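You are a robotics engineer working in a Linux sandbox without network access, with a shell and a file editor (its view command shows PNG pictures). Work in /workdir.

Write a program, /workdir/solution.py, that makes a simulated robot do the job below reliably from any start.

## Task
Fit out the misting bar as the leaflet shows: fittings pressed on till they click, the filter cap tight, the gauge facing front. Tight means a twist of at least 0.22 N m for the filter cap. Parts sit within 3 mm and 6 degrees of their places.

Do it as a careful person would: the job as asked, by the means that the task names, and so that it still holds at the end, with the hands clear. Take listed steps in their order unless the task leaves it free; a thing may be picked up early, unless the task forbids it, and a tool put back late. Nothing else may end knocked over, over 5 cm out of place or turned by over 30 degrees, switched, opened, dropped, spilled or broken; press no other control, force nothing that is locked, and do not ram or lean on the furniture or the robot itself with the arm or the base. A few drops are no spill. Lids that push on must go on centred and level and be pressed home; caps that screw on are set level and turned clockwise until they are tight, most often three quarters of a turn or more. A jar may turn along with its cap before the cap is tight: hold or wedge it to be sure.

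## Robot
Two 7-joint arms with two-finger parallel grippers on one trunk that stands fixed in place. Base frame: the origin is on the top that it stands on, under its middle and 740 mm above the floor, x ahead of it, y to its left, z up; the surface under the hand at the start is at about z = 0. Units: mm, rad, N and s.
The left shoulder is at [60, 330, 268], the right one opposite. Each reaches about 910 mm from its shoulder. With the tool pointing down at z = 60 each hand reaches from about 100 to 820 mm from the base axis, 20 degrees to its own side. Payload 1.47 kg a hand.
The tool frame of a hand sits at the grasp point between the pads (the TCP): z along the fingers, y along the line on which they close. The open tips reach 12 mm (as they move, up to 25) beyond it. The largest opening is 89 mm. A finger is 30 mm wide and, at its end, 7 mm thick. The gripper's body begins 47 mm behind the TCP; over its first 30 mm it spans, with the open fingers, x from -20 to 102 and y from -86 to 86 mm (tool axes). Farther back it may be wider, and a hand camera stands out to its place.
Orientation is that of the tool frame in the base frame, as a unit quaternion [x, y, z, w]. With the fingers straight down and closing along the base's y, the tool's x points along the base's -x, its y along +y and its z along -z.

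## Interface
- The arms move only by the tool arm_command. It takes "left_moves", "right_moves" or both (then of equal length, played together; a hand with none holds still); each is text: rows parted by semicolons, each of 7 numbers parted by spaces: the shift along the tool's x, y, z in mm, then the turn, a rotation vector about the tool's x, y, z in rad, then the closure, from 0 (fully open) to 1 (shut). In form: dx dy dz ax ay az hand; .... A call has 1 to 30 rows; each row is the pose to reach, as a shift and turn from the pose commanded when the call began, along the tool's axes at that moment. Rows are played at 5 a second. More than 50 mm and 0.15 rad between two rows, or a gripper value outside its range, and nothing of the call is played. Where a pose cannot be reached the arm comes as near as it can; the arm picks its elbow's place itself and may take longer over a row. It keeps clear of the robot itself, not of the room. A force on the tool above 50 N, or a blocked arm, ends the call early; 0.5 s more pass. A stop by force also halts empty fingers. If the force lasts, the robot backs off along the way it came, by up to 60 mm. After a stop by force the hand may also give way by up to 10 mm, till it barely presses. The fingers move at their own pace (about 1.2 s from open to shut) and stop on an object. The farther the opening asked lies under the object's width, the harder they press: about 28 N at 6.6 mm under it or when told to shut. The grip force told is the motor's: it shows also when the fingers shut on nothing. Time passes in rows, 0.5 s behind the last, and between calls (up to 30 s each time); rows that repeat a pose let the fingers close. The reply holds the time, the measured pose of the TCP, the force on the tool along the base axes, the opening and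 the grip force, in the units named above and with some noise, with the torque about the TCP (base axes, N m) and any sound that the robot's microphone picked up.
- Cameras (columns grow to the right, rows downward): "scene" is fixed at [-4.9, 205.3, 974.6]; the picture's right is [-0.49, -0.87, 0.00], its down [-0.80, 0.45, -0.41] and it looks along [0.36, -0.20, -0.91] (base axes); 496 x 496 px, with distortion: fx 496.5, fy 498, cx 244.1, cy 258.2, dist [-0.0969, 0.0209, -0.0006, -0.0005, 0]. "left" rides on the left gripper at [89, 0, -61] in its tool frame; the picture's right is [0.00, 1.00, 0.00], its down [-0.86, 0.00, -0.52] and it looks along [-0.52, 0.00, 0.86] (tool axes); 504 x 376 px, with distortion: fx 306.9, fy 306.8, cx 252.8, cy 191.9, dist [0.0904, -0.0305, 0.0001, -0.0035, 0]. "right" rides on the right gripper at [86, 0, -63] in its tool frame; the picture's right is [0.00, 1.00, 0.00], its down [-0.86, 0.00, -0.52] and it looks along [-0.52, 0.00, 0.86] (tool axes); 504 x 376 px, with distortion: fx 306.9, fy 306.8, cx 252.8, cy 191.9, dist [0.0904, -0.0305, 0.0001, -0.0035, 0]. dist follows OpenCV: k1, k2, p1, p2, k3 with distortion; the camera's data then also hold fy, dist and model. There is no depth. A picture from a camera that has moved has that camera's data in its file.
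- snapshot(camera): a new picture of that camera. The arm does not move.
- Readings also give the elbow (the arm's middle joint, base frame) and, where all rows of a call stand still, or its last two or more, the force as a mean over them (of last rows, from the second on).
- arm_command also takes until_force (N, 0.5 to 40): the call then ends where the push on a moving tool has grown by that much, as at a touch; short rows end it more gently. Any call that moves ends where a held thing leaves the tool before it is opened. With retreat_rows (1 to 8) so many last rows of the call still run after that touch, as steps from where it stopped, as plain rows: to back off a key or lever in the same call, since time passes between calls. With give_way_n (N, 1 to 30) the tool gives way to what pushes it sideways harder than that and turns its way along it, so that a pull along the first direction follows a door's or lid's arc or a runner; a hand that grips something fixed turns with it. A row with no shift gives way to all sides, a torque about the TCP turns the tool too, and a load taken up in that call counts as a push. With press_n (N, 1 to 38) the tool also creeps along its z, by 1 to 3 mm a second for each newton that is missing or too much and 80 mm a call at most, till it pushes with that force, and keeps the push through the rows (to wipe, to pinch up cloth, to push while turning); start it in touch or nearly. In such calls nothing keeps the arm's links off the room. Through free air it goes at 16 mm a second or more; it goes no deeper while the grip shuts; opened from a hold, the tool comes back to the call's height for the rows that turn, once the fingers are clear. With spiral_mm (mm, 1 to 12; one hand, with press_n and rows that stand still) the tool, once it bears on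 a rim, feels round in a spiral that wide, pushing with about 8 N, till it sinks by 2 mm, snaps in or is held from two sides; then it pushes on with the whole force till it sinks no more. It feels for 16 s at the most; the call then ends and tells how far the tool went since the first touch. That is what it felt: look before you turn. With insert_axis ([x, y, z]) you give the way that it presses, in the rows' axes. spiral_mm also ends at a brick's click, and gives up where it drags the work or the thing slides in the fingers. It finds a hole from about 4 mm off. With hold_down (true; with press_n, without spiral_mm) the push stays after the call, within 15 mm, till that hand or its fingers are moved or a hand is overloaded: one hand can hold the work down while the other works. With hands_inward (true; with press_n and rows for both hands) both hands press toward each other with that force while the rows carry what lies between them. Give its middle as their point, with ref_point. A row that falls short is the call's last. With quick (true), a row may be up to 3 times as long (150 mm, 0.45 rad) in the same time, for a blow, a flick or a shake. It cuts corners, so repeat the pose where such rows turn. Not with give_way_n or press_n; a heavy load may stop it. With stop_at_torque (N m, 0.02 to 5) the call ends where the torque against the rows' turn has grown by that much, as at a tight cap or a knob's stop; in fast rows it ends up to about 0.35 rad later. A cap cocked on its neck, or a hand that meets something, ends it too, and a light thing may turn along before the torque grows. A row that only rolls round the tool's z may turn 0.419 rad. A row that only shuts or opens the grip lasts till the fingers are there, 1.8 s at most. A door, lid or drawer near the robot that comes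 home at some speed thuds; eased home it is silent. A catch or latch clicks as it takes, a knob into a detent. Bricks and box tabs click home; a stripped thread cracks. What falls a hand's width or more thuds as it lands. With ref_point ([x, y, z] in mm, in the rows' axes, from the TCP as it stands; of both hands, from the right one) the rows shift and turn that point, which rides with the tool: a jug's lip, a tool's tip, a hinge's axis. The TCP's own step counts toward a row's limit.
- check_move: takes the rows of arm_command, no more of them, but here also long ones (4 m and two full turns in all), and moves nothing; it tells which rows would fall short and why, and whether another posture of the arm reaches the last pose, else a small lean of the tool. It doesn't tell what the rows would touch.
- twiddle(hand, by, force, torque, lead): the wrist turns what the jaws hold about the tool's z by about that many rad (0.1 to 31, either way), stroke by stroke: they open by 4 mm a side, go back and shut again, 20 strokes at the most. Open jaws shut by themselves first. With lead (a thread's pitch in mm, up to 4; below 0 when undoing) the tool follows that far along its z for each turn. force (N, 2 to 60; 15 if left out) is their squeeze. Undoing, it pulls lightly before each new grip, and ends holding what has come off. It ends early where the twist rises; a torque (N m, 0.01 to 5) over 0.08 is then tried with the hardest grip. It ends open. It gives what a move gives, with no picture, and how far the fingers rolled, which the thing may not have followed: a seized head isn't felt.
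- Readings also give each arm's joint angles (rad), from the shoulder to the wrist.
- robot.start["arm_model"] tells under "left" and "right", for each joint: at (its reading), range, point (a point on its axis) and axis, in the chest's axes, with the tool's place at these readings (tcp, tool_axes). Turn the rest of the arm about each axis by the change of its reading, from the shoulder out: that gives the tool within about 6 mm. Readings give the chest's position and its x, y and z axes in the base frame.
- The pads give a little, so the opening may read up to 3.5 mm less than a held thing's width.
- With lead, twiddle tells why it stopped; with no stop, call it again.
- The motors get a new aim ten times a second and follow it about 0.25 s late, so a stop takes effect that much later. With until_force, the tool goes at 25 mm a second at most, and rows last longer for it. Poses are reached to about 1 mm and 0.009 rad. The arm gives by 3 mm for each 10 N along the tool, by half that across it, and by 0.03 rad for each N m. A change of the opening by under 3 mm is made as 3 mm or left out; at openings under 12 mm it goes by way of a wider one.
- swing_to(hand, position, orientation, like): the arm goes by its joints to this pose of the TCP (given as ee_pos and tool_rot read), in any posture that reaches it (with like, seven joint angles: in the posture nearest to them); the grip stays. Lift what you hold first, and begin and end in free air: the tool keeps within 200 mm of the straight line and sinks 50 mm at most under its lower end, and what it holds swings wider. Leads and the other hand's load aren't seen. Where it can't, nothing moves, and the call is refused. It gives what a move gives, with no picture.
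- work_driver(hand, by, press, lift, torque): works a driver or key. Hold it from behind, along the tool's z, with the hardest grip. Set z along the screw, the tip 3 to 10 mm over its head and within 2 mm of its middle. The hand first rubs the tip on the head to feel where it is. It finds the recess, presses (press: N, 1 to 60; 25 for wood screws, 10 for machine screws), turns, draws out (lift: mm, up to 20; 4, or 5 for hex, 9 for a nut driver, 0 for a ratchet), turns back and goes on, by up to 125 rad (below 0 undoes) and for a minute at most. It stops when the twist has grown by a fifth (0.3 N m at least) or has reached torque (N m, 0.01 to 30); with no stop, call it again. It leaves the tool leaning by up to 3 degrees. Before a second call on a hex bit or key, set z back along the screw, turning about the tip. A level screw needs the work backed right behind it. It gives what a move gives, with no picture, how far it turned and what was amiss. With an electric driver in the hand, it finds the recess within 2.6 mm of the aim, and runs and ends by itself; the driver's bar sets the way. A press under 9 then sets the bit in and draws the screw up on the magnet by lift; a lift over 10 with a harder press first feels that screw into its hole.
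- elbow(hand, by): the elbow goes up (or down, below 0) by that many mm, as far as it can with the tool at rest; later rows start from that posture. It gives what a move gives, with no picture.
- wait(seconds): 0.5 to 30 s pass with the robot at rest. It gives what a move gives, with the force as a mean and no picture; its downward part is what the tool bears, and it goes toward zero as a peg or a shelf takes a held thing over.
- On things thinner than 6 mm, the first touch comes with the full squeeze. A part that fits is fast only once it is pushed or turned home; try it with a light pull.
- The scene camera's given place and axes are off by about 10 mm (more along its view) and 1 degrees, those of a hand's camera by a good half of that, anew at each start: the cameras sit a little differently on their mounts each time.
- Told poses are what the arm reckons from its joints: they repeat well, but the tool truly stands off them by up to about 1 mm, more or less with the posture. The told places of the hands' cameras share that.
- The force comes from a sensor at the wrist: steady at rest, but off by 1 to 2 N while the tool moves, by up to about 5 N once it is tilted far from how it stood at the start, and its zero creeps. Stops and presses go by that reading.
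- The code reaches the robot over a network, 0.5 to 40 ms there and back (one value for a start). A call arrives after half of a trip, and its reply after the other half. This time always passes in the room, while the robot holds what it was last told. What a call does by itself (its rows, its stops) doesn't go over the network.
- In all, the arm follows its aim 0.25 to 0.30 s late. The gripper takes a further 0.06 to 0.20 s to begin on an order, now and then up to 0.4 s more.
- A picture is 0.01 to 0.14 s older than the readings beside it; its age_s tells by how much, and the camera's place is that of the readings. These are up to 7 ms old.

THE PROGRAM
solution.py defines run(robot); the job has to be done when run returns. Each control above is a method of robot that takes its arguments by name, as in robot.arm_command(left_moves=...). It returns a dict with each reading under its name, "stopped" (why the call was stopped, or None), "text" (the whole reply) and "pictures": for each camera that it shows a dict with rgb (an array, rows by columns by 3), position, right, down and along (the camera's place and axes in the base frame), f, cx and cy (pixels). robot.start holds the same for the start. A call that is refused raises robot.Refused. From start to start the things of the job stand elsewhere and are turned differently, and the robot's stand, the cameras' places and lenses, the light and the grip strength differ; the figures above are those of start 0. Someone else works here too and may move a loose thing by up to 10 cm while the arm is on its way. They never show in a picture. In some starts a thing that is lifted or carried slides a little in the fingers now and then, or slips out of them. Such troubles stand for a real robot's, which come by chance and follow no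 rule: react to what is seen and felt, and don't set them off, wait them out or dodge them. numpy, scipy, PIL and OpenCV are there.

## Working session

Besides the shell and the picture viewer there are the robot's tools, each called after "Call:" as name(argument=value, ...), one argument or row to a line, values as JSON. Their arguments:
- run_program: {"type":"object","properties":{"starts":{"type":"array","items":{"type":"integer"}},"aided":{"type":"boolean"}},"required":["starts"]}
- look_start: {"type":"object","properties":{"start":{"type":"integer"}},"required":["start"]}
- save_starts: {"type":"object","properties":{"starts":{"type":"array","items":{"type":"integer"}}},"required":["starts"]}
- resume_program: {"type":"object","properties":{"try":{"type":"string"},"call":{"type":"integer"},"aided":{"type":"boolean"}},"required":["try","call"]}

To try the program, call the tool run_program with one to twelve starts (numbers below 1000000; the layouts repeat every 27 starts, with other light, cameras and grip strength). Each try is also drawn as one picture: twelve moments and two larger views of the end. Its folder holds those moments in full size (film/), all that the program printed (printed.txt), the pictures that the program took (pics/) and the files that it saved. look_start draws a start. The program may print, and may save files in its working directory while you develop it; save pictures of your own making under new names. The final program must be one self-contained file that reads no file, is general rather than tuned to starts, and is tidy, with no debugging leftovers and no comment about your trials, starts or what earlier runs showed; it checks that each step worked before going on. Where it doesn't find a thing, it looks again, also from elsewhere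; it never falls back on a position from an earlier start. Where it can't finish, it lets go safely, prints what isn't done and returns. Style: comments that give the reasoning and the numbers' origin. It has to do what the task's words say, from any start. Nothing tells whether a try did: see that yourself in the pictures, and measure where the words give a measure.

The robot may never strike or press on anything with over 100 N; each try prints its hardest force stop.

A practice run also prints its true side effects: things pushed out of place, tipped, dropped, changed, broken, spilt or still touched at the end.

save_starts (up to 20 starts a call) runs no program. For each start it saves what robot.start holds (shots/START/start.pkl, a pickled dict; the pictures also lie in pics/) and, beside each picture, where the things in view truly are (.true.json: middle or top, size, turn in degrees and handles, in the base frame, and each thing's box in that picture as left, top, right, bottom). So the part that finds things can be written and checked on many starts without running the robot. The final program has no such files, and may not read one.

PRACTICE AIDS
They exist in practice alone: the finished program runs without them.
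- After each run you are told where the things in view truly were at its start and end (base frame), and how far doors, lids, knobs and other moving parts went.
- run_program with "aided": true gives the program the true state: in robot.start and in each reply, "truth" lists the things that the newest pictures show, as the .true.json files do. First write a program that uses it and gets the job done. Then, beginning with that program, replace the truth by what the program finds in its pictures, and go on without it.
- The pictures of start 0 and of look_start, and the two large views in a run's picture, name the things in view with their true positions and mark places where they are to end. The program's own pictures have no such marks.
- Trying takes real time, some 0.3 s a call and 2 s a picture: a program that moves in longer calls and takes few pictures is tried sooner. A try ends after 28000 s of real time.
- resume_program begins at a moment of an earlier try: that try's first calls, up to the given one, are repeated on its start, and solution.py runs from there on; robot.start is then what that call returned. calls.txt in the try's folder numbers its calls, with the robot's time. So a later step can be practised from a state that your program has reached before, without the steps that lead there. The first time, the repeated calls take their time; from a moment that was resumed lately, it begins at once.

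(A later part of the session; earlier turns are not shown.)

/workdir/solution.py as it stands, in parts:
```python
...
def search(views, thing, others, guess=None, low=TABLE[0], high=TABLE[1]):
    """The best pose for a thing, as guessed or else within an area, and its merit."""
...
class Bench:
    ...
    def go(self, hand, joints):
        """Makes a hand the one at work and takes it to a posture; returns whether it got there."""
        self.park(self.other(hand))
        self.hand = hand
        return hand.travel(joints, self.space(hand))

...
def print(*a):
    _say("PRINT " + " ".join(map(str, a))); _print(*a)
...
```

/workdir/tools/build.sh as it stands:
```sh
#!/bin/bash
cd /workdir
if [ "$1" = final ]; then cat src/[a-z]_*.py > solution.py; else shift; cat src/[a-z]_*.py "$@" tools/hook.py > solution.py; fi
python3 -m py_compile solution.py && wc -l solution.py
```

```bash
cd /workdir && cat src/g_plan.py
```

```text
# --------------------------------------------------------------------------------------
# Planning holds. The hand always comes straight down and leaves straight up, but it may
# lean: a part that lies is taken by a corner of the pads with the hand leaning one way,
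# and stands upright once the hand leans the other way.
# --------------------------------------------------------------------------------------

Hold = namedtuple("Hold", "tool width narrow wide cost")  # the tool's pose in the part's frame; three openings
Way = namedtuple("Way", "cost hand hold frame joints opening")  # a hold on a part that is in the pose `frame`
MARGIN = 1.0  # the least room that is planned for round the fingers


def pad_contact(shape, tips):
    """For fingertips in each pose: the width that the pads meet, its middle along the closing
    line, the whole part's half width about that, the size of the contact and its place."""
    points = carry(inverse(tips), shape.points)
    x, y, z = np.moveaxis(points, -1, 0)
    # The hand may be over 1 mm off: what could be met sets the width, what surely is sets the size.
    between = (np.abs(x) < PAD_HALF + 1.5) & (z < 1.5)
    on_pad = (np.abs(x) < PAD_HALF - 1) & (z < -1) & (z > 1 - PAD_LENGTH)
    starts = np.flatnonzero(np.diff(shape.owner, prepend=-1))
    sides, sizes = [], []
    for out in (y, -y):
        sides.append(np.max(out, 1, where=between, initial=-99))
        crest = out > np.maximum.reduceat(out, starts, 1)[:, shape.owner] - 0.25
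        touched = on_pad & crest & (out > sides[-1][:, None] - 0.7)  # the pads give by about that
        extent = [np.max(v, 1, where=touched, initial=-99) - np.min(v, 1, where=touched, initial=99) for v in (x, z)]
        sizes.append(np.hypot(*np.maximum(extent, 0)))
    middle = (sides[0] - sides[1]) / 2
    place = touched @ shape.points / np.maximum(touched.sum(1), 1)[:, None]
    return sides[0] + sides[1], middle, np.abs(y - middle[:, None]).max(1), np.minimum(*sizes), place


def holds_on(part):
    """The sound holds on a part. The pads' leading corner reaches past its axis by some
    overlap at some station, or else the pads close on its two ends."""
    tall, overlaps = part.shape.corners[:, 2].max(), [4, 5.5, 7, 9, 11.5, 15]
    spacing = 1 + tall // 60
    roll, lean, overlap, station = grid(part.rolls, np.array([0, 15, 30, 37, 45, 60, 75, 90]) * DEG, overlaps, np.arange(3, tall + 25, spacing))
    corners = pose(np.outer(overlap, X) + np.outer(station, UP)) @ turn(Y, -lean)
    tips = turn(UP, roll) @ corners @ pose(-PAD_HALF * X) @ FINGERS_DOWN
    kinds = np.column_stack([roll, lean, overlap, station // (5 * spacing)])
    # For getting a part out of a corner, the hand may also lean a little from the foot's side.
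    turned_round = (lean > 50 * DEG) & (lean < 80 * DEG)
    tips = np.concatenate([tips, turn(UP, roll[turned_round]) @ pose(tall * UP) @ turn(X, np.pi) @ turn(UP, -roll[turned_round]) @ tips[turned_round]])
    kinds = np.vstack([kinds, kinds[turned_round] * [1, -1, 1, 1]])
    roll, overlap, aside = grid(part.rolls, overlaps, [0, -5, 5, -9, 9])
    tips = np.concatenate([tips, turn(UP, roll) @ pose(np.outer(overlap, X) + np.outer(aside, Y), np.column_stack([Y, UP, X]))])
    kinds = np.vstack([kinds, np.column_stack([roll, roll - 9, overlap, aside])])
    width, middle, half, size, place = pad_contact(part.shape, tips)
    tools = tips @ pose(np.outer(middle, Y) - np.outer(tip_reach(width), UP))
    narrow, wide = 2 * half + 6, np.minimum(2 * half + 13, WIDEST)
    # A long contact keeps the part from swivelling; a short lever keeps its foot on aim.
    cost = 10 / np.maximum(size, 1) + 4 / kinds[:, 2] + length(place - part.shape.middle) / 80 + place[:, 2] / 150
    alone = Space([], np.insert(part.shape.points[::5], 3, 0, axis=1), -np.inf)
    good = np.flatnonzero((size > 3.9) & (narrow < WIDEST))
    good = good[np.argsort(cost[good])]
    good = good[np.unique(np.column_stack([kinds, width.round()])[good], axis=0, return_index=True)[1]]  # the best of each kind
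    good = good[alone.beside_hand(tools[good], narrow[good]) > 2.9]
    return [Hold(tools[k] @ turn(UP, flip), width[k], narrow[k], wide[k], cost[k]) for k in good for flip in (0, np.pi)]


def pressing_holds(part):
    """Shut fingertips on a part's top: flat on it or, leaning, by the middle of an edge. Only
    their long edges span the screen's bore."""
    height, edges = part.shape.corners[:, 2].max(), [(X, 6.5 * Y)] + [(Y, -PAD_HALF * X)] * (part.name != "screen")
    tips = [pose()] + [turn(axis, side * lean * DEG) @ pose(side * edge) for lean in (10, 20, 30) for side in (1, -1) for axis, edge in edges]
    return [Hold(pose(height * UP) @ tip @ FINGERS_DOWN @ pose(-tip_reach(0) * UP), 0, 0, 0, 4 * angle(tip[:3, 2], UP)) for tip in tips]


def lean_cost(tools):
    """A leaning hand is less exact, and sees little with its camera on the under side. One that
    lies nearly level sweeps low over the table and is a last resort."""
    lean = angle(tools[..., :3, 2], -UP)
    cost = 0.5 * (lean / (45 * DEG)) ** 2 + 0.3 * np.maximum(-tools[..., 2, 0], 0) + 4 * (lean > 62 * DEG)
    return np.where(lean < 95 * DEG, cost, np.inf)


def clear_ways(space, holds, frames, costs, margin=MARGIN):
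    """Tries each hold on a part in each pose. Returns the pairs that leave room: their holds'
    and poses' numbers, the tool's poses, the openings to come with and the costs."""
    which, where = grid(range(len(holds)), range(len(frames)))
    tools, width, narrow, wide, _ = (np.array(column)[which] for column in zip(*holds))
    tools = frames[where] @ tools
    cost = np.broadcast_to(costs, len(frames))[where] + lean_cost(tools)
    live = np.flatnonzero(np.isfinite(cost))
    for gap in (width, narrow):
        live = live[space.under_hand(tools[live], gap[live]) > margin - 0.1]
    for gap, height in ((narrow, 0), (width, 0), (narrow, 10), (narrow, 30), (narrow, HOVER)):
        room = space.beside_hand(backed(tools[live], height), gap[live], 10)
        cost[live] += 0.6 * (1 - room / 10) ** 2
        cost[live] += np.maximum(MARGIN - room, 0)
        live = live[room > margin]
    tools, narrow, wide = tools[live], narrow[live], wide[live]
    roomy = (space.under_hand(tools, wide) > 0.9) & (space.beside_hand(tools, wide, 10) > 3)
    return which[live], where[live], tools, np.where(roomy, wide, narrow), cost[live] + 0.3 * ~roomy


def best_ways(hand, space, holds, frames, costs=0.0, margin=MARGIN):
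    """For each hold the best way to have it on a part in one of these poses, or None."""
    ways = [None] * len(holds)
    which, where, tools, opening, cost = clear_ways(space, holds, frames, costs, margin)
    joints, strain = hand.chain.postures(tools, space, HOVER)
    # A wrist near the other shoulder hems in the arm that is to look on.
    crowding = np.clip((280 - length(carry(tools, WRIST) - hand.chain.shoulder * [1, -1, 1])) / 80, 0, 2)
    cost = cost + 0.6 * strain + crowding + hand.distrust(tools)
    for k in np.argsort(-cost):
        if np.isfinite(cost[k]):
            ways[which[k]] = Way(cost[k], hand, holds[which[k]], frames[where[k]], joints[k], opening[k])
    return ways


def cheapest(ways):
    return min(filter(None, ways), key=lambda way: way.cost, default=None)


def best_move(bench, part, frame, goals, costs=0.0):
    """The best way to take a part that is in a pose, such that the same hold brings it to one
    of the goals."""
    starts = frame @ part.twins
    tools = np.array([hold.tool for hold in part.holds])
    spaces = {hand: bench.space(hand, part) for hand in bench.hands}
    # What a hold costs at the least lets the search stop early; fingertips under the table rule it out.
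    placed = starts[:, None] @ tools
    tips = carry(placed, [(-PAD_HALF, 0, 25), (PAD_HALF, 0, 25)])
    least = np.where((tips[..., 2] - Space(bench.things()).ground(tips)).min(-1) > 0, lean_cost(placed), np.inf).min(0)
    least += [hold.cost for hold in part.holds] + lean_cost(goals[:, None] @ tools).min(0)
    order = [k for k in np.argsort(least) if np.isfinite(least[k])]
    best = None
    for first in range(0, len(order), 16):
        if best and best.cost < least[order[first]] + 1:
            break
        for hand in bench.hands:
            takes = list(filter(None, best_ways(hand, spaces[hand], [part.holds[k] for k in order[first:first + 16]], starts)))
            puts = best_ways(hand, spaces[hand], [take.hold for take in takes], goals, costs) if takes else []
            extra = 0.15 * (hand is not bench.hand)  # changing hands takes time
            best = cheapest([best] + [take._replace(cost=take.cost + put.cost + take.hold.cost + extra) for take, put in zip(takes, puts) if put])
    return best


def free_places(bench, part, near):
    """The three best level places for putting a part down: roomy, near a point and the stand,
    and well away from the robot's columns."""
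    space = Space(bench.things(part))
    places = np.column_stack(grid(np.arange(200, 460, 15), np.arange(-500, 501, 15), [0.]))
    places[:, 2] = space.ground(places)
    room, elbow_room = space.from_balls(np.insert(places, 3, 0, axis=1)[:, None]), Space([], floor=-np.inf).round_points(places)
    rating = np.minimum(room, 80) + 0.4 * np.minimum(elbow_room, 210) - 0.04 * (length(places - near) + length(places - bench.stand.middle))
    rating[room < part.shape.middle[2] + 20] = -np.inf
    for _ in range(3):
        if np.isfinite(rating.max()):
            place = places[rating.argmax()]
            rating[length(places - place) < 100] = -np.inf
            yield place


def put_at(place, part, frames):
    """A part's poses in these orientations, with its middle over a place and its lowest point on it."""
    lowest = carry(frames, part.shape.corners)[..., 2].min(-1)
    return pose(place - carry(frames, part.shape.middle) * [1, 1, 0] - np.multiply.outer(lowest, UP)) @ frames


def resting_poses(bench, part):
    """Poses in which a part may be laid out anew: upright, unless it is tall, or lying."""
    under = -Y if part.name == "gauge" and part.pose[2, 1] > 0 else Y  # a dial can't be turned over in one go
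    lying = twist(np.r_[0, 0, 0, swivel(part.rests[(part.rests @ under).argmax()], -UP)])
    stances = [pose()[None]] * int(part.shape.middle[2] < 30) + [turn(UP, circle(8)[[0, 4, 7, 5, 6, 1, 3, 2]]) @ lying]
    return [frame for frames in stances for place in free_places(bench, part, part.middle) for frame in put_at(place, part, frames)]


def free_turns(hand, space, tools, joints, gap, pivot, by):
    """For a hand in each pose and posture, how much of a turn about the vertical through a
    pivot its surroundings and its joints allow. Near the last joint's limit the robot would
    contort its elbow, so 0.35 rad are kept spare there."""
    free, live, joints = np.zeros(len(tools)), np.arange(len(tools)), joints.copy()
    for turned in np.linspace(0, by, 2 + int(abs(by) / (6 * DEG))):
        poses = about(pivot, np.r_[0, 0, 0, UP * turned]) @ tools[live]
        joints[live], good = hand.chain.solve(poses, joints[live])
        good &= np.isfinite(hand.chain.strain(joints[live])) & (np.abs(joints[live, 6]) < hand.chain.high[6] - 0.35)
        good &= (space.round_hand(poses, gap[live]) > 2) & (hand.chain.room(joints[live], space) > 3)
        live = live[good]
        free[live] = abs(turned)
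        if not len(live):
            break
    return free
```

```bash
cd /workdir && python3 - <<'E'
doc = '''"""Fits out the misting bar in the leaflet's order: risers, nozzles, end stopper, filter screen,
filter cap, hose coupling, tap grip and gauge.

1. Survey. Both hand cameras look the table over and are calibrated on the stand. Each part is
   located by laying the outline of its model on the pictures.
2. Taking. A hold is planned that suits the part both as it lies and on its seat, with room for
   the hand and the arm. A part that lies badly is first laid out anew.
3. Seating. The other hand's camera measures the held part over its seat. It is then lowered by
   touch and let go.
4. Making fast. Push fits are pressed with the shut fingertips till they click, the cap is
   turned till the twist is well over 0.22 N m, and the gauge is turned to the front first.

Every step is checked by picture, touch, opening or sound. When a check fails, the hand is freed,
the things concerned are looked for again, and the step is taken up anew.

Units are mm, rad and N; places are in the base frame unless a comment says otherwise.
"""
'''
s = open('src/a_geometry.py').read()
assert s.startswith('import copy')
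open('src/a_geometry.py', 'w').write(doc + s)
E
tools/build.sh final
python3 - <<'E'
import ast, re, collections
s = open('/workdir/solution.py').read()
t = ast.parse(s)
words = collections.Counter(re.findall(r'[A-Za-z_][A-Za-z_0-9]*', s))
names = set()
for n in ast.walk(t):
    if isinstance(n, (ast.FunctionDef, ast.ClassDef)): names.add(n.name)
    if isinstance(n, ast.Name) and isinstance(n.ctx, ast.Store): names.add(n.id)
    if isinstance(n, ast.Attribute) and isinstance(n.ctx, ast.Store): names.add(n.attr)
    if isinstance(n, ast.alias): names.add(n.asname or n.name)
print('once only:', sorted(k for k in names if words[k] < 2))
L = [len(l) for l in s.splitlines()]
print('lines', len(L), 'max', max(L), '>140:', sum(l > 140 for l in L), '>120:', sum(l > 120 for l in L))
print([l.strip()[:100] for l in s.splitlines() if re.search(r'\btrial|\bruns?\b showed|start \d|truth|debug|TODO|open\(', l)])
E
```

```text
2497 solution.py
once only: []
lines 2497 max 158 >140: 12 >120: 77
[]
```

Call:
run_program(
  starts=[1000,1001,1002,1003,1004,1005,1006,1007,1008,1009,1010,1011],
  aided=false,
)

```text
start 1000: the program ran to its end; ended at 1630 s after 824 calls; force stops 1, the hardest at 50 N; side effects: none; picture: runs/042_start1000/film.png
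truly, at the start (base frame, mm): misting bar stand middle [268.0, 6.0, 37.0], turned -22.0 degrees; filter screen middle [330.0, -179.0, 34.0], turned -81.0 degrees; red riser pipe middle [327.0, 214.0, 18.0], turned 20.0 degrees; red mist nozzle middle [232.0, 240.0, 18.0], turned 86.0 degrees; yellow riser pipe middle [371.0, 303.0, 61.0], turned -84.0 degrees; yellow mist nozzle middle [400.0, 208.0, 18.0], turned -19.0 degrees; green riser pipe middle [365.0, 362.0, 74.0], turned -84.0 degrees; green mist nozzle middle [442.0, 295.0, 9.0], turned -121.0 degrees; filter cap middle [314.0, -349.0, 22.0], turned 31.0 degrees; pressure gauge middle [409.0, -337.0, 19.0], turned 114.0 degrees; end stopper middle [252.0, -248.0, 20.0], turned -152.0 degrees; hose coupling middle [334.0, 265.0, 21.0], turned 67.0 degrees; leaflet middle [552.0, 23.0, 133.0], turned -89.0 degrees; ware board middle [292.0, 294.0, 13.0], turned -84.0 degrees; ware board middle [308.0, -265.0, 13.0], turned -91.0 degrees
truly, at the end (base frame, mm): misting bar stand middle [268.0, 6.0, 37.0], turned -22.0 degrees; red riser pipe middle [365.0, 5.0, 75.0], turned 31.0 degrees; red mist nozzle middle [365.0, 5.0, 120.0], turned -1.0 degrees; yellow riser pipe middle [300.0, 32.0, 88.0], turned -97.0 degrees; yellow mist nozzle middle [300.0, 32.0, 145.0], turned 25.0 degrees; green riser pipe middle [236.0, 58.0, 100.0], turned -160.0 degrees; filter cap middle [278.0, -37.0, 76.0], turned -160.0 degrees; pressure gauge middle [347.0, -65.0, 73.0], turned -22.0 degrees; end stopper middle [171.0, 85.0, 56.0], turned 43.0 degrees; tap grip middle [204.0, -6.0, 55.0], turned 95.0 degrees; hose coupling middle [144.0, 18.0, 71.0], turned -75.0 degrees
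The misting bar is fitted out.

start 1001: the program ran to its end; ended at 1447 s after 734 calls; force stops 0; side effects: none; picture: runs/042_start1001/film.png
truly, at the start (base frame, mm): misting bar stand middle [244.0, -23.0, 37.0], turned 155.0 degrees; filter screen middle [212.0, -236.0, 34.0], turned -85.0 degrees; red riser pipe middle [347.0, 344.0, 19.0], turned -125.0 degrees; red mist nozzle middle [254.0, 333.0, 18.0], turned -77.0 degrees; yellow riser pipe middle [390.0, 290.0, 61.0], turned -90.0 degrees; yellow mist nozzle middle [312.0, 292.0, 18.0], turned 119.0 degrees; green riser pipe middle [390.0, 350.0, 74.0], turned -90.0 degrees; green mist nozzle middle [367.0, 165.0, 9.0], turned -28.0 degrees; filter cap middle [301.0, -336.0, 22.0], turned -97.0 degrees; pressure gauge middle [403.0, -354.0, 45.0], turned -63.0 degrees; tap grip middle [330.0, 224.0, 17.0], turned 78.0 degrees; hose coupling middle [167.0, 310.0, 13.0], turned -134.0 degrees; leaflet middle [568.0, -93.0, 133.0], turned -95.0 degrees; ware board middle [310.0, 290.0, 13.0], turned -90.0 degrees; ware board middle [306.0, -291.0, 13.0], turned -97.0 degrees
truly, at the end (base frame, mm): misting bar stand middle [244.0, -23.0, 37.0], turned 155.0 degrees; red riser pipe middle [147.0, -18.0, 75.0], turned 56.0 degrees; yellow riser pipe middle [211.0, -48.0, 88.0], turned 178.0 degrees; yellow mist nozzle middle [211.0, -47.0, 145.0], turned 87.0 degrees; green riser pipe middle [274.0, -77.0, 100.0], turned -142.0 degrees; green mist nozzle middle [274.0, -77.0, 169.0], turned -19.0 degrees; filter cap middle [236.0, 20.0, 76.0], turned -105.0 degrees; pressure gauge middle [168.0, 51.0, 73.0], turned 155.0 degrees; end stopper middle [338.0,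 -106.0, 56.0], turned 89.0 degrees; tap grip middle [309.0, -13.0, 55.0], turned -84.0 degrees; hose coupling middle [368.0, -41.0, 71.0], turned 117.0 degrees
The misting bar is fitted out.

start 1002: the program ran to its end; ended at 1881 s after 840 calls; force stops 1, the hardest at 50 N; side effects: none; picture: runs/042_start1002/film.png
truly, at the start (base frame, mm): misting bar stand middle [270.0, 61.0, 37.0], turned 168.0 degrees; filter screen middle [391.0, -179.0, 25.0], turned 47.0 degrees; red riser pipe middle [457.0, 203.0, 10.0], turned -29.0 degrees; red mist nozzle middle [322.0, 239.0, 18.0], turned 131.0 degrees; yellow riser pipe middle [390.0, 290.0, 61.0], turned -90.0 degrees; yellow mist nozzle middle [228.0, 328.0, 18.0], turned 120.0 degrees; green riser pipe middle [390.0, 350.0, 74.0], turned -90.0 degrees; green mist nozzle middle [301.0, 326.0, 18.0], turned 127.0 degrees; pressure gauge middle [441.0, -324.0, 13.0], turned -148.0 degrees; end stopper middle [228.0, -379.0, 20.0], turned 113.0 degrees; tap grip middle [224.0, 200.0, 17.0], turned -177.0 degrees; hose coupling middle [166.0, 338.0, 13.0], turned 158.0 degrees; leaflet middle [570.0, -7.0, 133.0], turned -94.0 degrees; ware board middle [310.0, 290.0, 13.0], turned -90.0 degrees
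truly, at the end (base frame, mm): misting bar stand middle [270.0, 61.0, 37.0], turned 168.0 degrees; red riser pipe middle [175.0, 45.0, 75.0], turned 154.0 degrees; red mist nozzle middle [175.0, 45.0, 120.0], turned -163.0 degrees; yellow riser pipe middle [243.0, 30.0, 88.0], turned 59.0 degrees; yellow mist nozzle middle [243.0, 30.0, 145.0], turned 160.0 degrees; green riser pipe middle [312.0, 16.0, 100.0], turned 175.0 degrees; green mist nozzle middle [312.0, 16.0, 169.0], turned -165.0 degrees; filter cap middle [254.0, 102.0, 76.0], turned -4.0 degrees; pressure gauge middle [180.0, 118.0, 73.0], turned 167.0 degrees; end stopper middle [380.0, 1.0, 56.0], turned -121.0 degrees; tap grip middle [332.0, 85.0, 55.0], turned 46.0 degrees; hose coupling middle [173.0, 357.0, 13.0], turned 158.0 degrees
coupling: the fingers did not close on the coupling as planned
coupling: the coupling can't be got hold of
coupling: the coupling can't be got hold of
coupling: the coupling can't be got hold of
coupling: the coupling can't be got hold of
coupling: the coupling can't be got hold of
coupling: the coupling can't be got hold of
coupling: the coupling can't be got hold of
coupling: the coupling can't be got hold of
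coupling: the coupling can't be got hold of
Not done: coupling

start 1003: the program ran to its end; ended at 1676 s after 821 calls; force stops 0; side effects: none; picture: runs/042_start1003/film.png
truly, at the start (base frame, mm): misting bar stand middle [227.0, -35.0, 37.0], turned -17.0 degrees; filter screen middle [320.0, -211.0, 34.0], turned 136.0 degrees; red riser pipe middle [308.0, 232.0, 19.0], turned 135.0 degrees; red mist nozzle middle [349.0, 208.0, 18.0], turned 78.0 degrees; yellow riser pipe middle [390.0, 290.0, 61.0], turned -90.0 degrees; yellow mist nozzle middle [171.0, 256.0, 9.0], turned -163.0 degrees; green riser pipe middle [390.0, 350.0, 74.0], turned -90.0 degrees; green mist nozzle middle [267.0, 229.0, 18.0], turned -49.0 degrees; filter cap middle [312.0, -344.0, 22.0], turned -89.0 degrees; pressure gauge middle [440.0, -328.0, 17.0], turned 167.0 degrees; end stopper middle [176.0, -171.0, 11.0], turned -17.0 degrees; tap grip middle [278.0, 338.0, 17.0], turned 98.0 degrees; hose coupling middle [387.0, 138.0, 14.0], turned -51.0 degrees; leaflet middle [585.0, -68.0, 133.0], turned -90.0 degrees; ware board middle [310.0, 290.0, 13.0], turned -90.0 degrees; ware board middle [312.0, -299.0, 13.0], turned -89.0 degrees
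truly, at the end (base frame, mm): misting bar stand middle [226.0, -34.0, 37.0], turned -17.0 degrees; red riser pipe middle [323.0, -27.0, 75.0], turned 36.0 degrees; red mist nozzle middle [323.0, -27.0, 119.0], turned 61.0 degrees; yellow riser pipe middle [256.0, -6.0, 88.0], turned 67.0 degrees; yellow mist nozzle middle [256.0, -6.0, 145.0], turned -62.0 degrees; green riser pipe middle [189.0, 15.0, 100.0], turned 0.0 degrees; green mist nozzle middle [189.0, 15.0, 169.0], turned 141.0 degrees; filter cap middle [240.0, -76.0, 76.0], turned 31.0 degrees; pressure gauge middle [311.0, -98.0, 73.0], turned -18.0 degrees; end stopper middle [123.0, 36.0, 56.0], turned 42.0 degrees; tap grip middle [163.0, -52.0, 55.0], turned -77.0 degrees; hose coupling middle [101.0, -33.0, 71.0], turned -40.0 degrees
green nozzle: the green nozzle slipped out
tap: no longer in place: tap
The misting bar is fitted out.

start 1004: the program ran to its end; ended at 1486 s after 758 calls; force stops 1, the hardest at 50 N; side effects: none; picture: runs/042_start1004/film.png
truly, at the start (base frame, mm): misting bar stand middle [248.0, -13.0, 37.0], turned -179.0 degrees; filter screen middle [436.0, -229.0, 11.0], turned 111.0 degrees; red riser pipe middle [285.0, 227.0, 19.0], turned 114.0 degrees; red mist nozzle middle [381.0, 170.0, 9.0], turned -10.0 degrees; yellow riser pipe middle [390.0, 290.0, 61.0], turned -90.0 degrees; yellow mist nozzle middle [428.0, 160.0, 9.0], turned 111.0 degrees; green riser pipe middle [390.0, 350.0, 74.0], turned -90.0 degrees; green mist nozzle middle [450.0, 282.0, 9.0], turned -4.0 degrees; filter cap middle [283.0, -331.0, 22.0], turned -24.0 degrees; pressure gauge middle [412.0, -306.0, 19.0], turned 9.0 degrees; end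 stopper middle [188.0, -209.0, 20.0], turned 172.0 degrees; tap grip middle [257.0, 343.0, 17.0], turned -98.0 degrees; hose coupling middle [330.0, 307.0, 21.0], turned 131.0 degrees; leaflet middle [571.0, -26.0, 133.0], turned -91.0 degrees; ware board middle [310.0, 290.0, 13.0], turned -90.0 degrees; ware board middle [286.0, -268.0, 13.0], turned -79.0 degrees
truly, at the end (base frame, mm): misting bar stand middle [248.0, -13.0, 37.0], turned -179.0 degrees; red riser pipe middle [159.0, -50.0, 75.0], turned 105.0 degrees; red mist nozzle middle [159.0, -50.0, 119.0], turned 147.0 degrees; yellow riser pipe middle [229.0, -49.0, 88.0], turned 169.0 degrees; yellow mist nozzle middle [229.0, -49.0, 144.0], turned 67.0 degrees; green riser pipe middle [299.0, -48.0, 100.0], turned -166.0 degrees; green mist nozzle middle [299.0, -48.0, 169.0], turned -101.0 degrees; filter cap middle [223.0, 23.0, 76.0], turned -32.0 degrees; pressure gauge middle [148.0, 21.0, 73.0], turned -179.0 degrees; end stopper middle [369.0, -46.0, 56.0], turned 51.0 degrees; tap grip middle [303.0, 24.0, 55.0], turned 60.0 degrees; hose coupling middle [368.0, 26.0, 71.0], turned 36.0 degrees
green nozzle: no longer in place: coupling
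The misting bar is fitted out.

start 1005: the program ran to its end; ended at 2056 s after 984 calls; force stops 1, the hardest at 50 N; side effects: none; picture: runs/042_start1005/film.png
truly, at the start (base frame, mm): misting bar stand middle [235.0, -12.0, 37.0], turned -3.0 degrees; filter screen middle [457.0, -368.0, 11.0], turned -91.0 degrees; red riser pipe middle [325.0, 299.0, 19.0], turned -97.0 degrees; red mist nozzle middle [437.0, 301.0, 16.0], turned 29.0 degrees; yellow riser pipe middle [395.0, 296.0, 61.0], turned -91.0 degrees; yellow mist nozzle middle [337.0, 240.0, 18.0], turned -112.0 degrees; green riser pipe middle [396.0, 356.0, 74.0], turned -91.0 degrees; green mist nozzle middle [167.0, 307.0, 9.0], turned 167.0 degrees; filter cap middle [312.0, -354.0, 22.0], turned -91.0 degrees; pressure gauge middle [392.0, -355.0, 47.0], turned -91.0 degrees; end stopper middle [187.0, -181.0, 11.0], turned 127.0 degrees; hose coupling middle [349.0, 169.0, 13.0], turned -77.0 degrees; leaflet middle [562.0, -3.0, 133.0], turned -87.0 degrees; ware board middle [312.0, -309.0, 13.0], turned -91.0 degrees; ware board middle [315.0, 298.0, 13.0], turned -91.0 degrees
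truly, at the end (base frame, mm): misting bar stand middle [235.0, -12.0, 37.0], turned -3.0 degrees; red riser pipe middle [327.0, 19.0, 75.0], turned 73.0 degrees; red mist nozzle middle [327.0, 19.0, 119.0], turned -75.0 degrees; yellow riser pipe middle [257.0, 23.0, 88.0], turned 14.0 degrees; yellow mist nozzle middle [257.0, 23.0, 144.0], turned -71.0 degrees; green riser pipe middle [187.0, 27.0, 100.0], turned 13.0 degrees; green mist nozzle middle [187.0, 27.0, 169.0], turned 169.0 degrees; filter cap middle [258.0, -49.0, 76.0], turned 27.0 degrees; pressure gauge middle [333.0, -53.0, 73.0], turned -3.0 degrees; end stopper middle [117.0, 30.0, 56.0], turned 83.0 degrees; tap grip middle [189.0, 350.0, 15.0], turned -87.0 degrees; hose coupling middle [113.0, -41.0, 71.0], turned -99.0 degrees
red nozzle: the red nozzle slipped out
stopper: the stopper slipped out
screen: no longer in place: screen
cap: no longer in place: gauge
tap: the tap can't be got hold of
tap: the tap can't be got hold of
tap: the tap can't be got hold of
tap: the tap can't be got hold of
tap: the tap can't be got hold of
tap: the tap can't be got hold of
tap: the tap can't be got hold of
tap: the tap can't be got hold of
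tap: the tap can't be got hold of
tap: the tap can't be got hold of
Not done: tap

start 1006: the program ran to its end; ended at 1541 s after 783 calls; force stops 2, the hardest at 50 N; side effects: none; picture: runs/042_start1006/film.png
truly, at the start (base frame, mm): misting bar stand middle [244.0, -13.0, 37.0], turned 37.0 degrees; filter screen middle [340.0, -304.0, 34.0], turned 76.0 degrees; red riser pipe middle [259.0, 227.0, 19.0], turned 142.0 degrees; red mist nozzle middle [330.0, 171.0, 9.0], turned -39.0 degrees; yellow riser pipe middle [390.0, 290.0, 61.0], turned -90.0 degrees; yellow mist nozzle middle [207.0, 211.0, 18.0], turned 78.0 degrees; green riser pipe middle [390.0, 350.0, 74.0], turned -90.0 degrees; green mist nozzle middle [344.0, 237.0, 18.0], turned 136.0 degrees; filter cap middle [293.0, -359.0, 22.0], turned -84.0 degrees; pressure gauge middle [425.0, -334.0, 14.0], turned -27.0 degrees; end stopper middle [389.0, -207.0, 20.0], turned -179.0 degrees; tap grip middle [438.0, 286.0, 14.0], turned -111.0 degrees; hose coupling middle [200.0, 348.0, 21.0], turned -54.0 degrees; ware board middle [310.0, 290.0, 13.0], turned -90.0 degrees; leaflet middle [559.0, -17.0, 133.0], turned -87.0 degrees; ware board middle [288.0, -315.0, 13.0], turned -84.0 degrees
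truly, at the end (base frame, mm): misting bar stand middle [244.0, -13.0, 37.0], turned 37.0 degrees; red riser pipe middle [293.0, 70.0, 75.0], turned -52.0 degrees; red mist nozzle middle [293.0, 70.0, 119.0], turned -46.0 degrees; yellow riser pipe middle [238.0, 27.0, 88.0], turned -168.0 degrees; yellow mist nozzle middle [238.0, 27.0, 145.0], turned -62.0 degrees; green riser pipe middle [182.0, -15.0, 100.0], turned 164.0 degrees; green mist nozzle middle [182.0, -15.0, 170.0], turned 169.0 degrees; filter cap middle [285.0, -27.0, 76.0], turned 91.0 degrees; pressure gauge middle [345.0, 19.0, 73.0], turned 38.0 degrees; end stopper middle [127.0, -58.0, 56.0], turned -3.0 degrees; tap grip middle [222.0, -75.0, 55.0], turned 38.0 degrees; hose coupling middle [170.0, -115.0, 71.0], turned 29.0 degrees
The misting bar is fitted out.

start 1007: the program ran to its end; ended at 1662 s after 791 calls; force stops 1, the hardest at 50 N; side effects: none; picture: runs/042_start1007/film.png
truly, at the start (base frame, mm): misting bar stand middle [233.0, 7.0, 37.0], turned 169.0 degrees; filter screen middle [235.0, -200.0, 34.0], turned -23.0 degrees; red riser pipe middle [217.0, 326.0, 19.0], turned -94.0 degrees; red mist nozzle middle [187.0, 303.0, 14.0], turned 92.0 degrees; yellow riser pipe middle [393.0, 300.0, 61.0], turned -88.0 degrees; yellow mist nozzle middle [287.0, 362.0, 18.0], turned 171.0 degrees; green riser pipe middle [391.0, 360.0, 74.0], turned -88.0 degrees; green mist nozzle middle [286.0, 320.0, 18.0], turned 95.0 degrees; filter cap middle [299.0, -308.0, 22.0], turned -90.0 degrees; pressure gauge middle [379.0, -308.0, 47.0], turned -90.0 degrees; end stopper middle [296.0, -195.0, 20.0], turned -95.0 degrees; tap grip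 middle [229.0, 243.0, 17.0], turned -133.0 degrees; hose coupling middle [402.0, 177.0, 14.0], turned 40.0 degrees; leaflet middle [558.0, 1.0, 133.0], turned -91.0 degrees; ware board middle [313.0, 297.0, 13.0], turned -88.0 degrees; ware board middle [299.0, -263.0, 13.0], turned -90.0 degrees
truly, at the end (base frame, mm): misting bar stand middle [233.0, 7.0, 37.0], turned 169.0 degrees; red riser pipe middle [138.0, -11.0, 75.0], turned 69.0 degrees; red mist nozzle middle [138.0, -11.0, 120.0], turned 98.0 degrees; yellow riser pipe middle [207.0, -24.0, 88.0], turned 177.0 degrees; yellow mist nozzle middle [207.0, -24.0, 146.0], turned 40.0 degrees; green riser pipe middle [275.0, -38.0, 100.0], turned -119.0 degrees; green mist nozzle middle [275.0, -38.0, 169.0], turned -140.0 degrees; filter cap middle [215.0, 47.0, 76.0], turned -113.0 degrees; pressure gauge middle [142.0, 61.0, 73.0], turned 169.0 degrees; end stopper middle [344.0, -51.0, 56.0], turned -108.0 degrees; tap grip middle [294.0, 32.0, 55.0], turned -12.0 degrees; hose coupling middle [358.0, 20.0, 71.0], turned 58.0 degrees
The misting bar is fitted out.

start 1008: the program ran to its end; ended at 1784 s after 926 calls; force stops 2, the hardest at 50 N; side effects: none; picture: runs/042_start1008/film.png
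truly, at the start (base frame, mm): misting bar stand middle [252.0, -143.0, 37.0], turned 29.0 degrees; filter screen middle [396.0, -475.0, 34.0], turned -48.0 degrees; red riser pipe middle [248.0, 67.0, 10.0], turned 127.0 degrees; yellow riser pipe middle [395.0, 203.0, 61.0], turned -88.0 degrees; yellow mist nozzle middle [355.0, 181.0, 18.0], turned -159.0 degrees; green riser pipe middle [393.0, 263.0, 74.0], turned -88.0 degrees; filter cap middle [293.0, -410.0, 22.0], turned -100.0 degrees; pressure gauge middle [429.0, -419.0, 19.0], turned -33.0 degrees; end stopper middle [461.0, -335.0, 11.0], turned -168.0 degrees; tap grip middle [296.0, 203.0, 17.0], turned 173.0 degrees; hose coupling middle [396.0, 86.0, 14.0], turned -41.0 degrees; leaflet middle [572.0, -138.0, 133.0], turned -88.0 degrees; ware board middle [315.0, 200.0, 13.0], turned -88.0 degrees; ware board middle [305.0, -392.0, 13.0], turned -90.0 degrees
truly, at the end (base frame, mm): misting bar stand middle [252.0, -143.0, 37.0], turned 29.0 degrees; red riser pipe middle [313.0, -68.0, 75.0], turned 101.0 degrees; red mist nozzle middle [313.0, -68.0, 119.0], turned -83.0 degrees; yellow riser pipe middle [252.0, -102.0, 88.0], turned 54.0 degrees; yellow mist nozzle middle [252.0, -102.0, 144.0], turned 84.0 degrees; green riser pipe middle [191.0, -136.0, 100.0], turned -104.0 degrees; green mist nozzle middle [191.0, -136.0, 170.0], turned 136.0 degrees; filter cap middle [291.0, -163.0, 76.0], turned -176.0 degrees; pressure gauge middle [357.0, -126.0, 73.0], turned 29.0 degrees; end stopper middle [129.0, -169.0, 56.0], turned -85.0 degrees; tap grip middle [221.0, -201.0, 55.0], turned 29.0 degrees; hose coupling middle [164.0, -232.0, 71.0], turned 63.0 degrees
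stopper: the stopper slipped out
cap: no longer in place: cap
The misting bar is fitted out.

start 1009: the program ran to its end; ended at 1544 s after 781 calls; force stops 1, the hardest at 50 N; side effects: none; picture: runs/042_start1009/film.png
truly, at the start (base frame, mm): misting bar stand middle [253.0, 31.0, 37.0], turned -24.0 degrees; filter screen middle [196.0, -212.0, 34.0], turned -139.0 degrees; red riser pipe middle [214.0, 253.0, 19.0], turned 38.0 degrees; red mist nozzle middle [299.0, 283.0, 18.0], turned 168.0 degrees; yellow riser pipe middle [390.0, 290.0, 61.0], turned -90.0 degrees; yellow mist nozzle middle [383.0, 178.0, 14.0], turned -47.0 degrees; green riser pipe middle [390.0, 350.0, 74.0], turned -90.0 degrees; green mist nozzle middle [353.0, 351.0, 18.0], turned -107.0 degrees; filter cap middle [297.0, -346.0, 22.0], turned -95.0 degrees; pressure gauge middle [416.0, -372.0, 19.0], turned 105.0 degrees; end stopper middle [341.0, -166.0, 11.0], turned 90.0 degrees; tap grip middle [301.0, 235.0, 17.0], turned 12.0 degrees; hose coupling middle [417.0, 235.0, 21.0], turned 176.0 degrees; leaflet middle [559.0, -6.0, 133.0], turned -88.0 degrees; ware board middle [310.0, 290.0, 13.0], turned -90.0 degrees; ware board middle [301.0, -301.0, 13.0], turned -95.0 degrees
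truly, at the end (base frame, mm): misting bar stand middle [253.0, 31.0, 37.0], turned -24.0 degrees; red riser pipe middle [350.0, 27.0, 75.0], turned -74.0 degrees; red mist nozzle middle [350.0, 27.0, 120.0], turned 104.0 degrees; yellow riser pipe middle [286.0, 55.0, 88.0], turned 67.0 degrees; yellow mist nozzle middle [286.0, 55.0, 144.0], turned 140.0 degrees; green riser pipe middle [222.0, 84.0, 100.0], turned 33.0 degrees; green mist nozzle middle [222.0, 84.0, 169.0], turned 62.0 degrees; filter cap middle [261.0, -12.0, 76.0], turned 69.0 degrees; pressure gauge middle [329.0, -43.0, 73.0], turned -24.0 degrees; end stopper middle [158.0, 113.0, 56.0], turned 6.0 degrees; tap grip middle [188.0, 20.0, 55.0], turned -85.0 degrees; hose coupling middle [129.0, 47.0, 71.0], turned -33.0 degrees
yellow nozzle: no longer in place: yellow nozzle
The misting bar is fitted out.

start 1010: the program ran to its end; ended at 1807 s after 903 calls; force stops 0; side effects: none; picture: runs/042_start1010/film.png
truly, at the start (base frame, mm): misting bar stand middle [220.0, 127.0, 37.0], turned -5.0 degrees; filter screen middle [228.0, -172.0, 34.0], turned -49.0 degrees; red riser pipe middle [179.0, 294.0, 10.0], turned 52.0 degrees; red mist nozzle middle [348.0, 427.0, 18.0], turned -79.0 degrees; yellow riser pipe middle [390.0, 440.0, 61.0], turned -90.0 degrees; yellow mist nozzle middle [361.0, 303.0, 9.0], turned -154.0 degrees; green riser pipe middle [390.0, 500.0, 74.0], turned -90.0 degrees; green mist nozzle middle [239.0, 444.0, 18.0], turned -145.0 degrees; filter cap middle [299.0, -143.0, 22.0], turned -85.0 degrees; pressure gauge middle [378.0, -135.0, 47.0], turned -85.0 degrees; end stopper middle [227.0, -80.0, 20.0], turned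 52.0 degrees; tap grip middle [179.0, 485.0, 13.0], turned 111.0 degrees; hose coupling middle [451.0, 435.0, 13.0], turned 34.0 degrees; leaflet middle [537.0, 111.0, 133.0], turned -90.0 degrees; ware board middle [294.0, -98.0, 13.0], turned -85.0 degrees; ware board middle [310.0, 440.0, 13.0], turned -90.0 degrees
truly, at the end (base frame, mm): misting bar stand middle [220.0, 127.0, 37.0], turned -5.0 degrees; red riser pipe middle [313.0, 155.0, 75.0], turned -62.0 degrees; red mist nozzle middle [313.0, 155.0, 120.0], turned -29.0 degrees; yellow riser pipe middle [243.0, 161.0, 88.0], turned 170.0 degrees; yellow mist nozzle middle [243.0, 161.0, 145.0], turned -72.0 degrees; green riser pipe middle [173.0, 167.0, 100.0], turned 116.0 degrees; green mist nozzle middle [173.0, 167.0, 169.0], turned -132.0 degrees; filter cap middle [242.0, 89.0, 76.0], turned 163.0 degrees; pressure gauge middle [317.0, 83.0, 73.0], turned -5.0 degrees; end stopper middle [104.0, 173.0, 56.0], turned -76.0 degrees; tap grip middle [162.0, 96.0, 55.0], turned -67.0 degrees; hose coupling middle [98.0, 101.0, 71.0], turned 31.0 degrees
green nozzle: no longer in place: red nozzle
tap: the tap can't be put down there
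The misting bar is fitted out.

start 1011: the program ran to its end; ended at 1684 s after 848 calls; force stops 1, the hardest at 50 N; side effects: none; picture: runs/042_start1011/film.png
truly, at the start (base frame, mm): misting bar stand middle [271.0, -19.0, 37.0], turned -87.0 degrees; filter screen middle [223.0, -426.0, 11.0], turned -5.0 degrees; red riser pipe middle [263.0, 282.0, 19.0], turned 52.0 degrees; red mist nozzle middle [193.0, 277.0, 16.0], turned -173.0 degrees; yellow riser pipe middle [390.0, 290.0, 61.0], turned -90.0 degrees; yellow mist nozzle middle [198.0, 158.0, 9.0], turned -86.0 degrees; green riser pipe middle [390.0, 350.0, 74.0], turned -90.0 degrees; green mist nozzle middle [442.0, 312.0, 13.0], turned -59.0 degrees; filter cap middle [305.0, -338.0, 22.0], turned -91.0 degrees; pressure gauge middle [424.0, -355.0, 20.0], turned 143.0 degrees; end stopper middle [203.0, -201.0, 20.0], turned 130.0 degrees; tap grip middle [200.0, 227.0, 17.0], turned -173.0 degrees; hose coupling middle [382.0, 184.0, 19.0], turned -58.0 degrees; leaflet middle [564.0, 7.0, 133.0], turned -85.0 degrees; ware board middle [310.0, 290.0, 13.0], turned -90.0 degrees; ware board middle [305.0, -293.0, 13.0], turned -91.0 degrees
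truly, at the end (base frame, mm): misting bar stand middle [269.0, -19.0, 37.0], turned -87.0 degrees; red riser pipe middle [310.0, -107.0, 75.0], turned -61.0 degrees; red mist nozzle middle [310.0, -107.0, 119.0], turned -154.0 degrees; yellow riser pipe middle [307.0, -37.0, 88.0], turned 29.0 degrees; yellow mist nozzle middle [307.0, -37.0, 145.0], turned 99.0 degrees; green riser pipe middle [303.0, 33.0, 100.0], turned 88.0 degrees; green mist nozzle middle [303.0, 33.0, 169.0], turned 5.0 degrees; filter cap middle [235.0, -46.0, 76.0], turned 38.0 degrees; pressure gauge middle [239.0, -121.0, 73.0], turned -87.0 degrees; end stopper middle [299.0, 103.0, 56.0], turned 53.0 degrees; tap grip middle [230.0, 34.0, 55.0], turned -25.0 degrees; hose coupling middle [227.0, 98.0, 71.0], turned 83.0 degrees
stopper: no longer in place: coupling
The misting bar is fitted out.
```

```bash
cd /workdir && cp solution.py final_042.py
ls runs/042_start1002 runs/042_start1002/film; ls runs/042_start1002/pics | wc -l; cat tools/pics.py; cat tools/state.py
```

```text
runs/042_start1002:
calls.txt
film
film.png
pics
printed.txt
solution.py

runs/042_start1002/film:
00_0s.png
01_51s.png
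02_90s.png
03_190s.png
04_273s.png
05_434s.png
06_616s.png
07_912s.png
08_1068s.png
09_1340s.png
10_1571s.png
11_1881s.png
340
"""pics.py RUNDIR cols scale n1 n2 ... (snapshot numbers) -> view/a.png"""
import sys,glob,os,cv2,numpy as np
run=sys.argv[1]; run=run if run.startswith('/') or os.path.isdir(run) else glob.glob(f'/workdir/runs/{run}*')[0]
fs=sorted((f for f in glob.glob(run+'/pics/*.png') if not os.path.basename(f).startswith('000_')),key=lambda f:int(os.path.basename(f).split('_')[0]))
cols,sc=int(sys.argv[2]),float(sys.argv[3]); ims=[]
for n in sys.argv[4:]:
    im=cv2.resize(cv2.imread(fs[int(n)-1])[::-1,::-1],None,fx=sc,fy=sc,interpolation=cv2.INTER_CUBIC); cv2.putText(im,n,(5,20),0,.6,(255,0,255),2); ims.append(im)
while len(ims)%cols: ims.append(0*ims[0])
cv2.imwrite('/workdir/view/a.png',np.vstack([np.hstack(ims[i:i+cols]) for i in range(0,len(ims),cols)]))
"""exec this. R=Run(dir): R.bench(call) = Fitter in the state of the last snapshot at/before call; R.view(n) = snapshot number n."""
exec(open('/workdir/tools/replay.py').read())
class Run:
    def __init__(s,run):
        run=run if run.startswith('/') else max(glob.glob(f'/workdir/data/*/{run}')+glob.glob(f'/workdir/runs/{run}'),key=lambda d:len(glob.glob(d+'/pics/*')))
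        s.dir=run; s.start,s.log=pickle.load(open(run+'/log.pkl','rb')); s.states=pickle.load(open(run+'/states.pkl','rb')) if os.path.exists(run+'/states.pkl') else {}
        fs=sorted((f for f in glob.glob(run+'/pics/*.png') if not os.path.basename(f).startswith('000_')),key=lambda f:int(os.path.basename(f).split('_')[0]))
        s.snaps=[i for i,l in enumerate(s.log) if l[0]=='snapshot']
        for i,f in zip(s.snaps,fs): s.log[i][2]['file']=f
        class RB:
            class Refused(Exception): pass
            start=s.start
        s.b=Fitter(RB())
        s.base=s.b.stand.shape; s.allparts=list(s.b.parts)
    def reading(s,call):
        for name,k,r in s.log[:call][::-1]:
            if name not in('snapshot','check_move') and not isinstance(r,str): return r
        return s.start
    def bench(s,call=None,part=None,holds=False):
        b=s.b
        if part: st=s.states[part]; call=st['call']
        else: st=s.log[max(i for i in s.snaps if i<call)][2]['state']
        b.link.reply=s.reading(call); P={p.name:p for p in s.allparts}
        shape=s.base
        for n,m in st['done'].items(): shape=shape.joined(P[n].shape,m)
        b.stand.reshape(shape); b.parts=[p for p in s.allparts if p.name not in st['done']]
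        for t in (b.stand,b.leaflet,*b.parts): t.pose=st['poses'][t.name]
        for p in b.parts:
            p.mounted=st['mounted'][p.name]
            if holds and not p.holds: p.holds=holds_on(p)
        for t,(f,l) in zip(b.boards,st['boards']): t.shape,t.pose=board_shape(l),f
        if s.states:
            c=Thing("clutter", Shape([drum("none", -2, -1, 1)], next(iter(s.states.values()))['clutter']), []); c.pose=pose(); b.clutter=[c]
        b.floor=st['floor']
        for h in b.hands:
            h.correction=st['corr'][h.side]; h.calibrated=True; h.casts=[st['casts'][h.side]]*50 if st['casts'][h.side] is not None else []; h.opening=st['opening'][h.side]; h.part=None; h.commanded=h.pose
            if h.side==st['hand']:
                b.hand=h
                if st['held']: h.part,h.grasp,h.hold=P[st['held'][0]],st['held'][1],Hold(*st['held'][2])
        s.P=P
        return b
    def view(s,n):
        i=s.snaps[n-1]; b=s.bench(i+1); side=s.log[i][1]['camera']; h=b.hands[side=='right']
        v=View(with_rgb(s.log[i][2])['pictures'][side],h,b.hand); v.truth={t['name']:t for t in s.log[i][2].get('truth',[])}
        return v
```

View /workdir/runs/042_start1005/film.png

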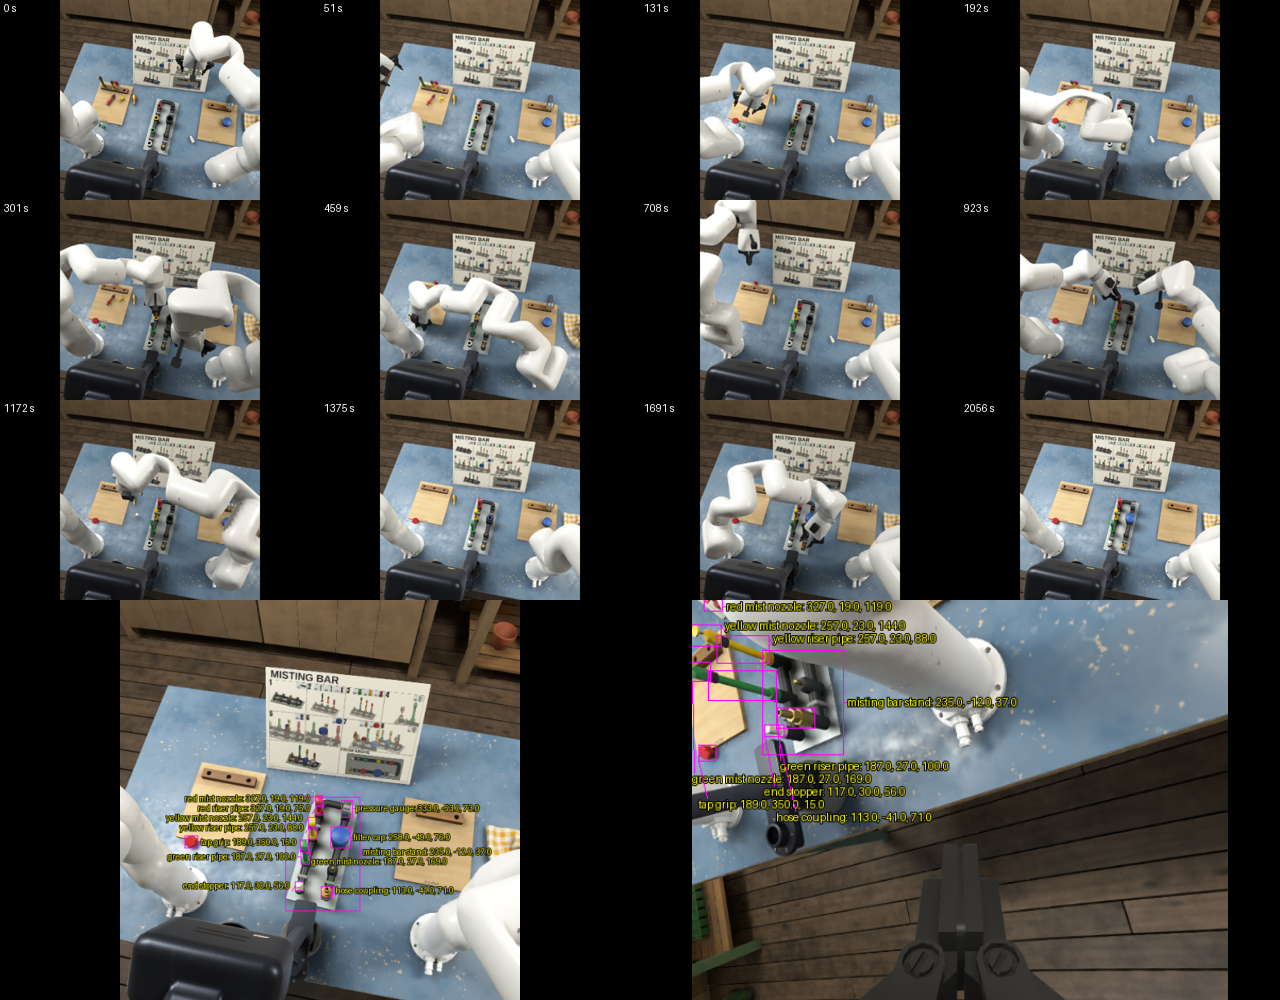

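```bash
cd /workdir && tools/build.sh dev
```

```text
2606 solution.py
```

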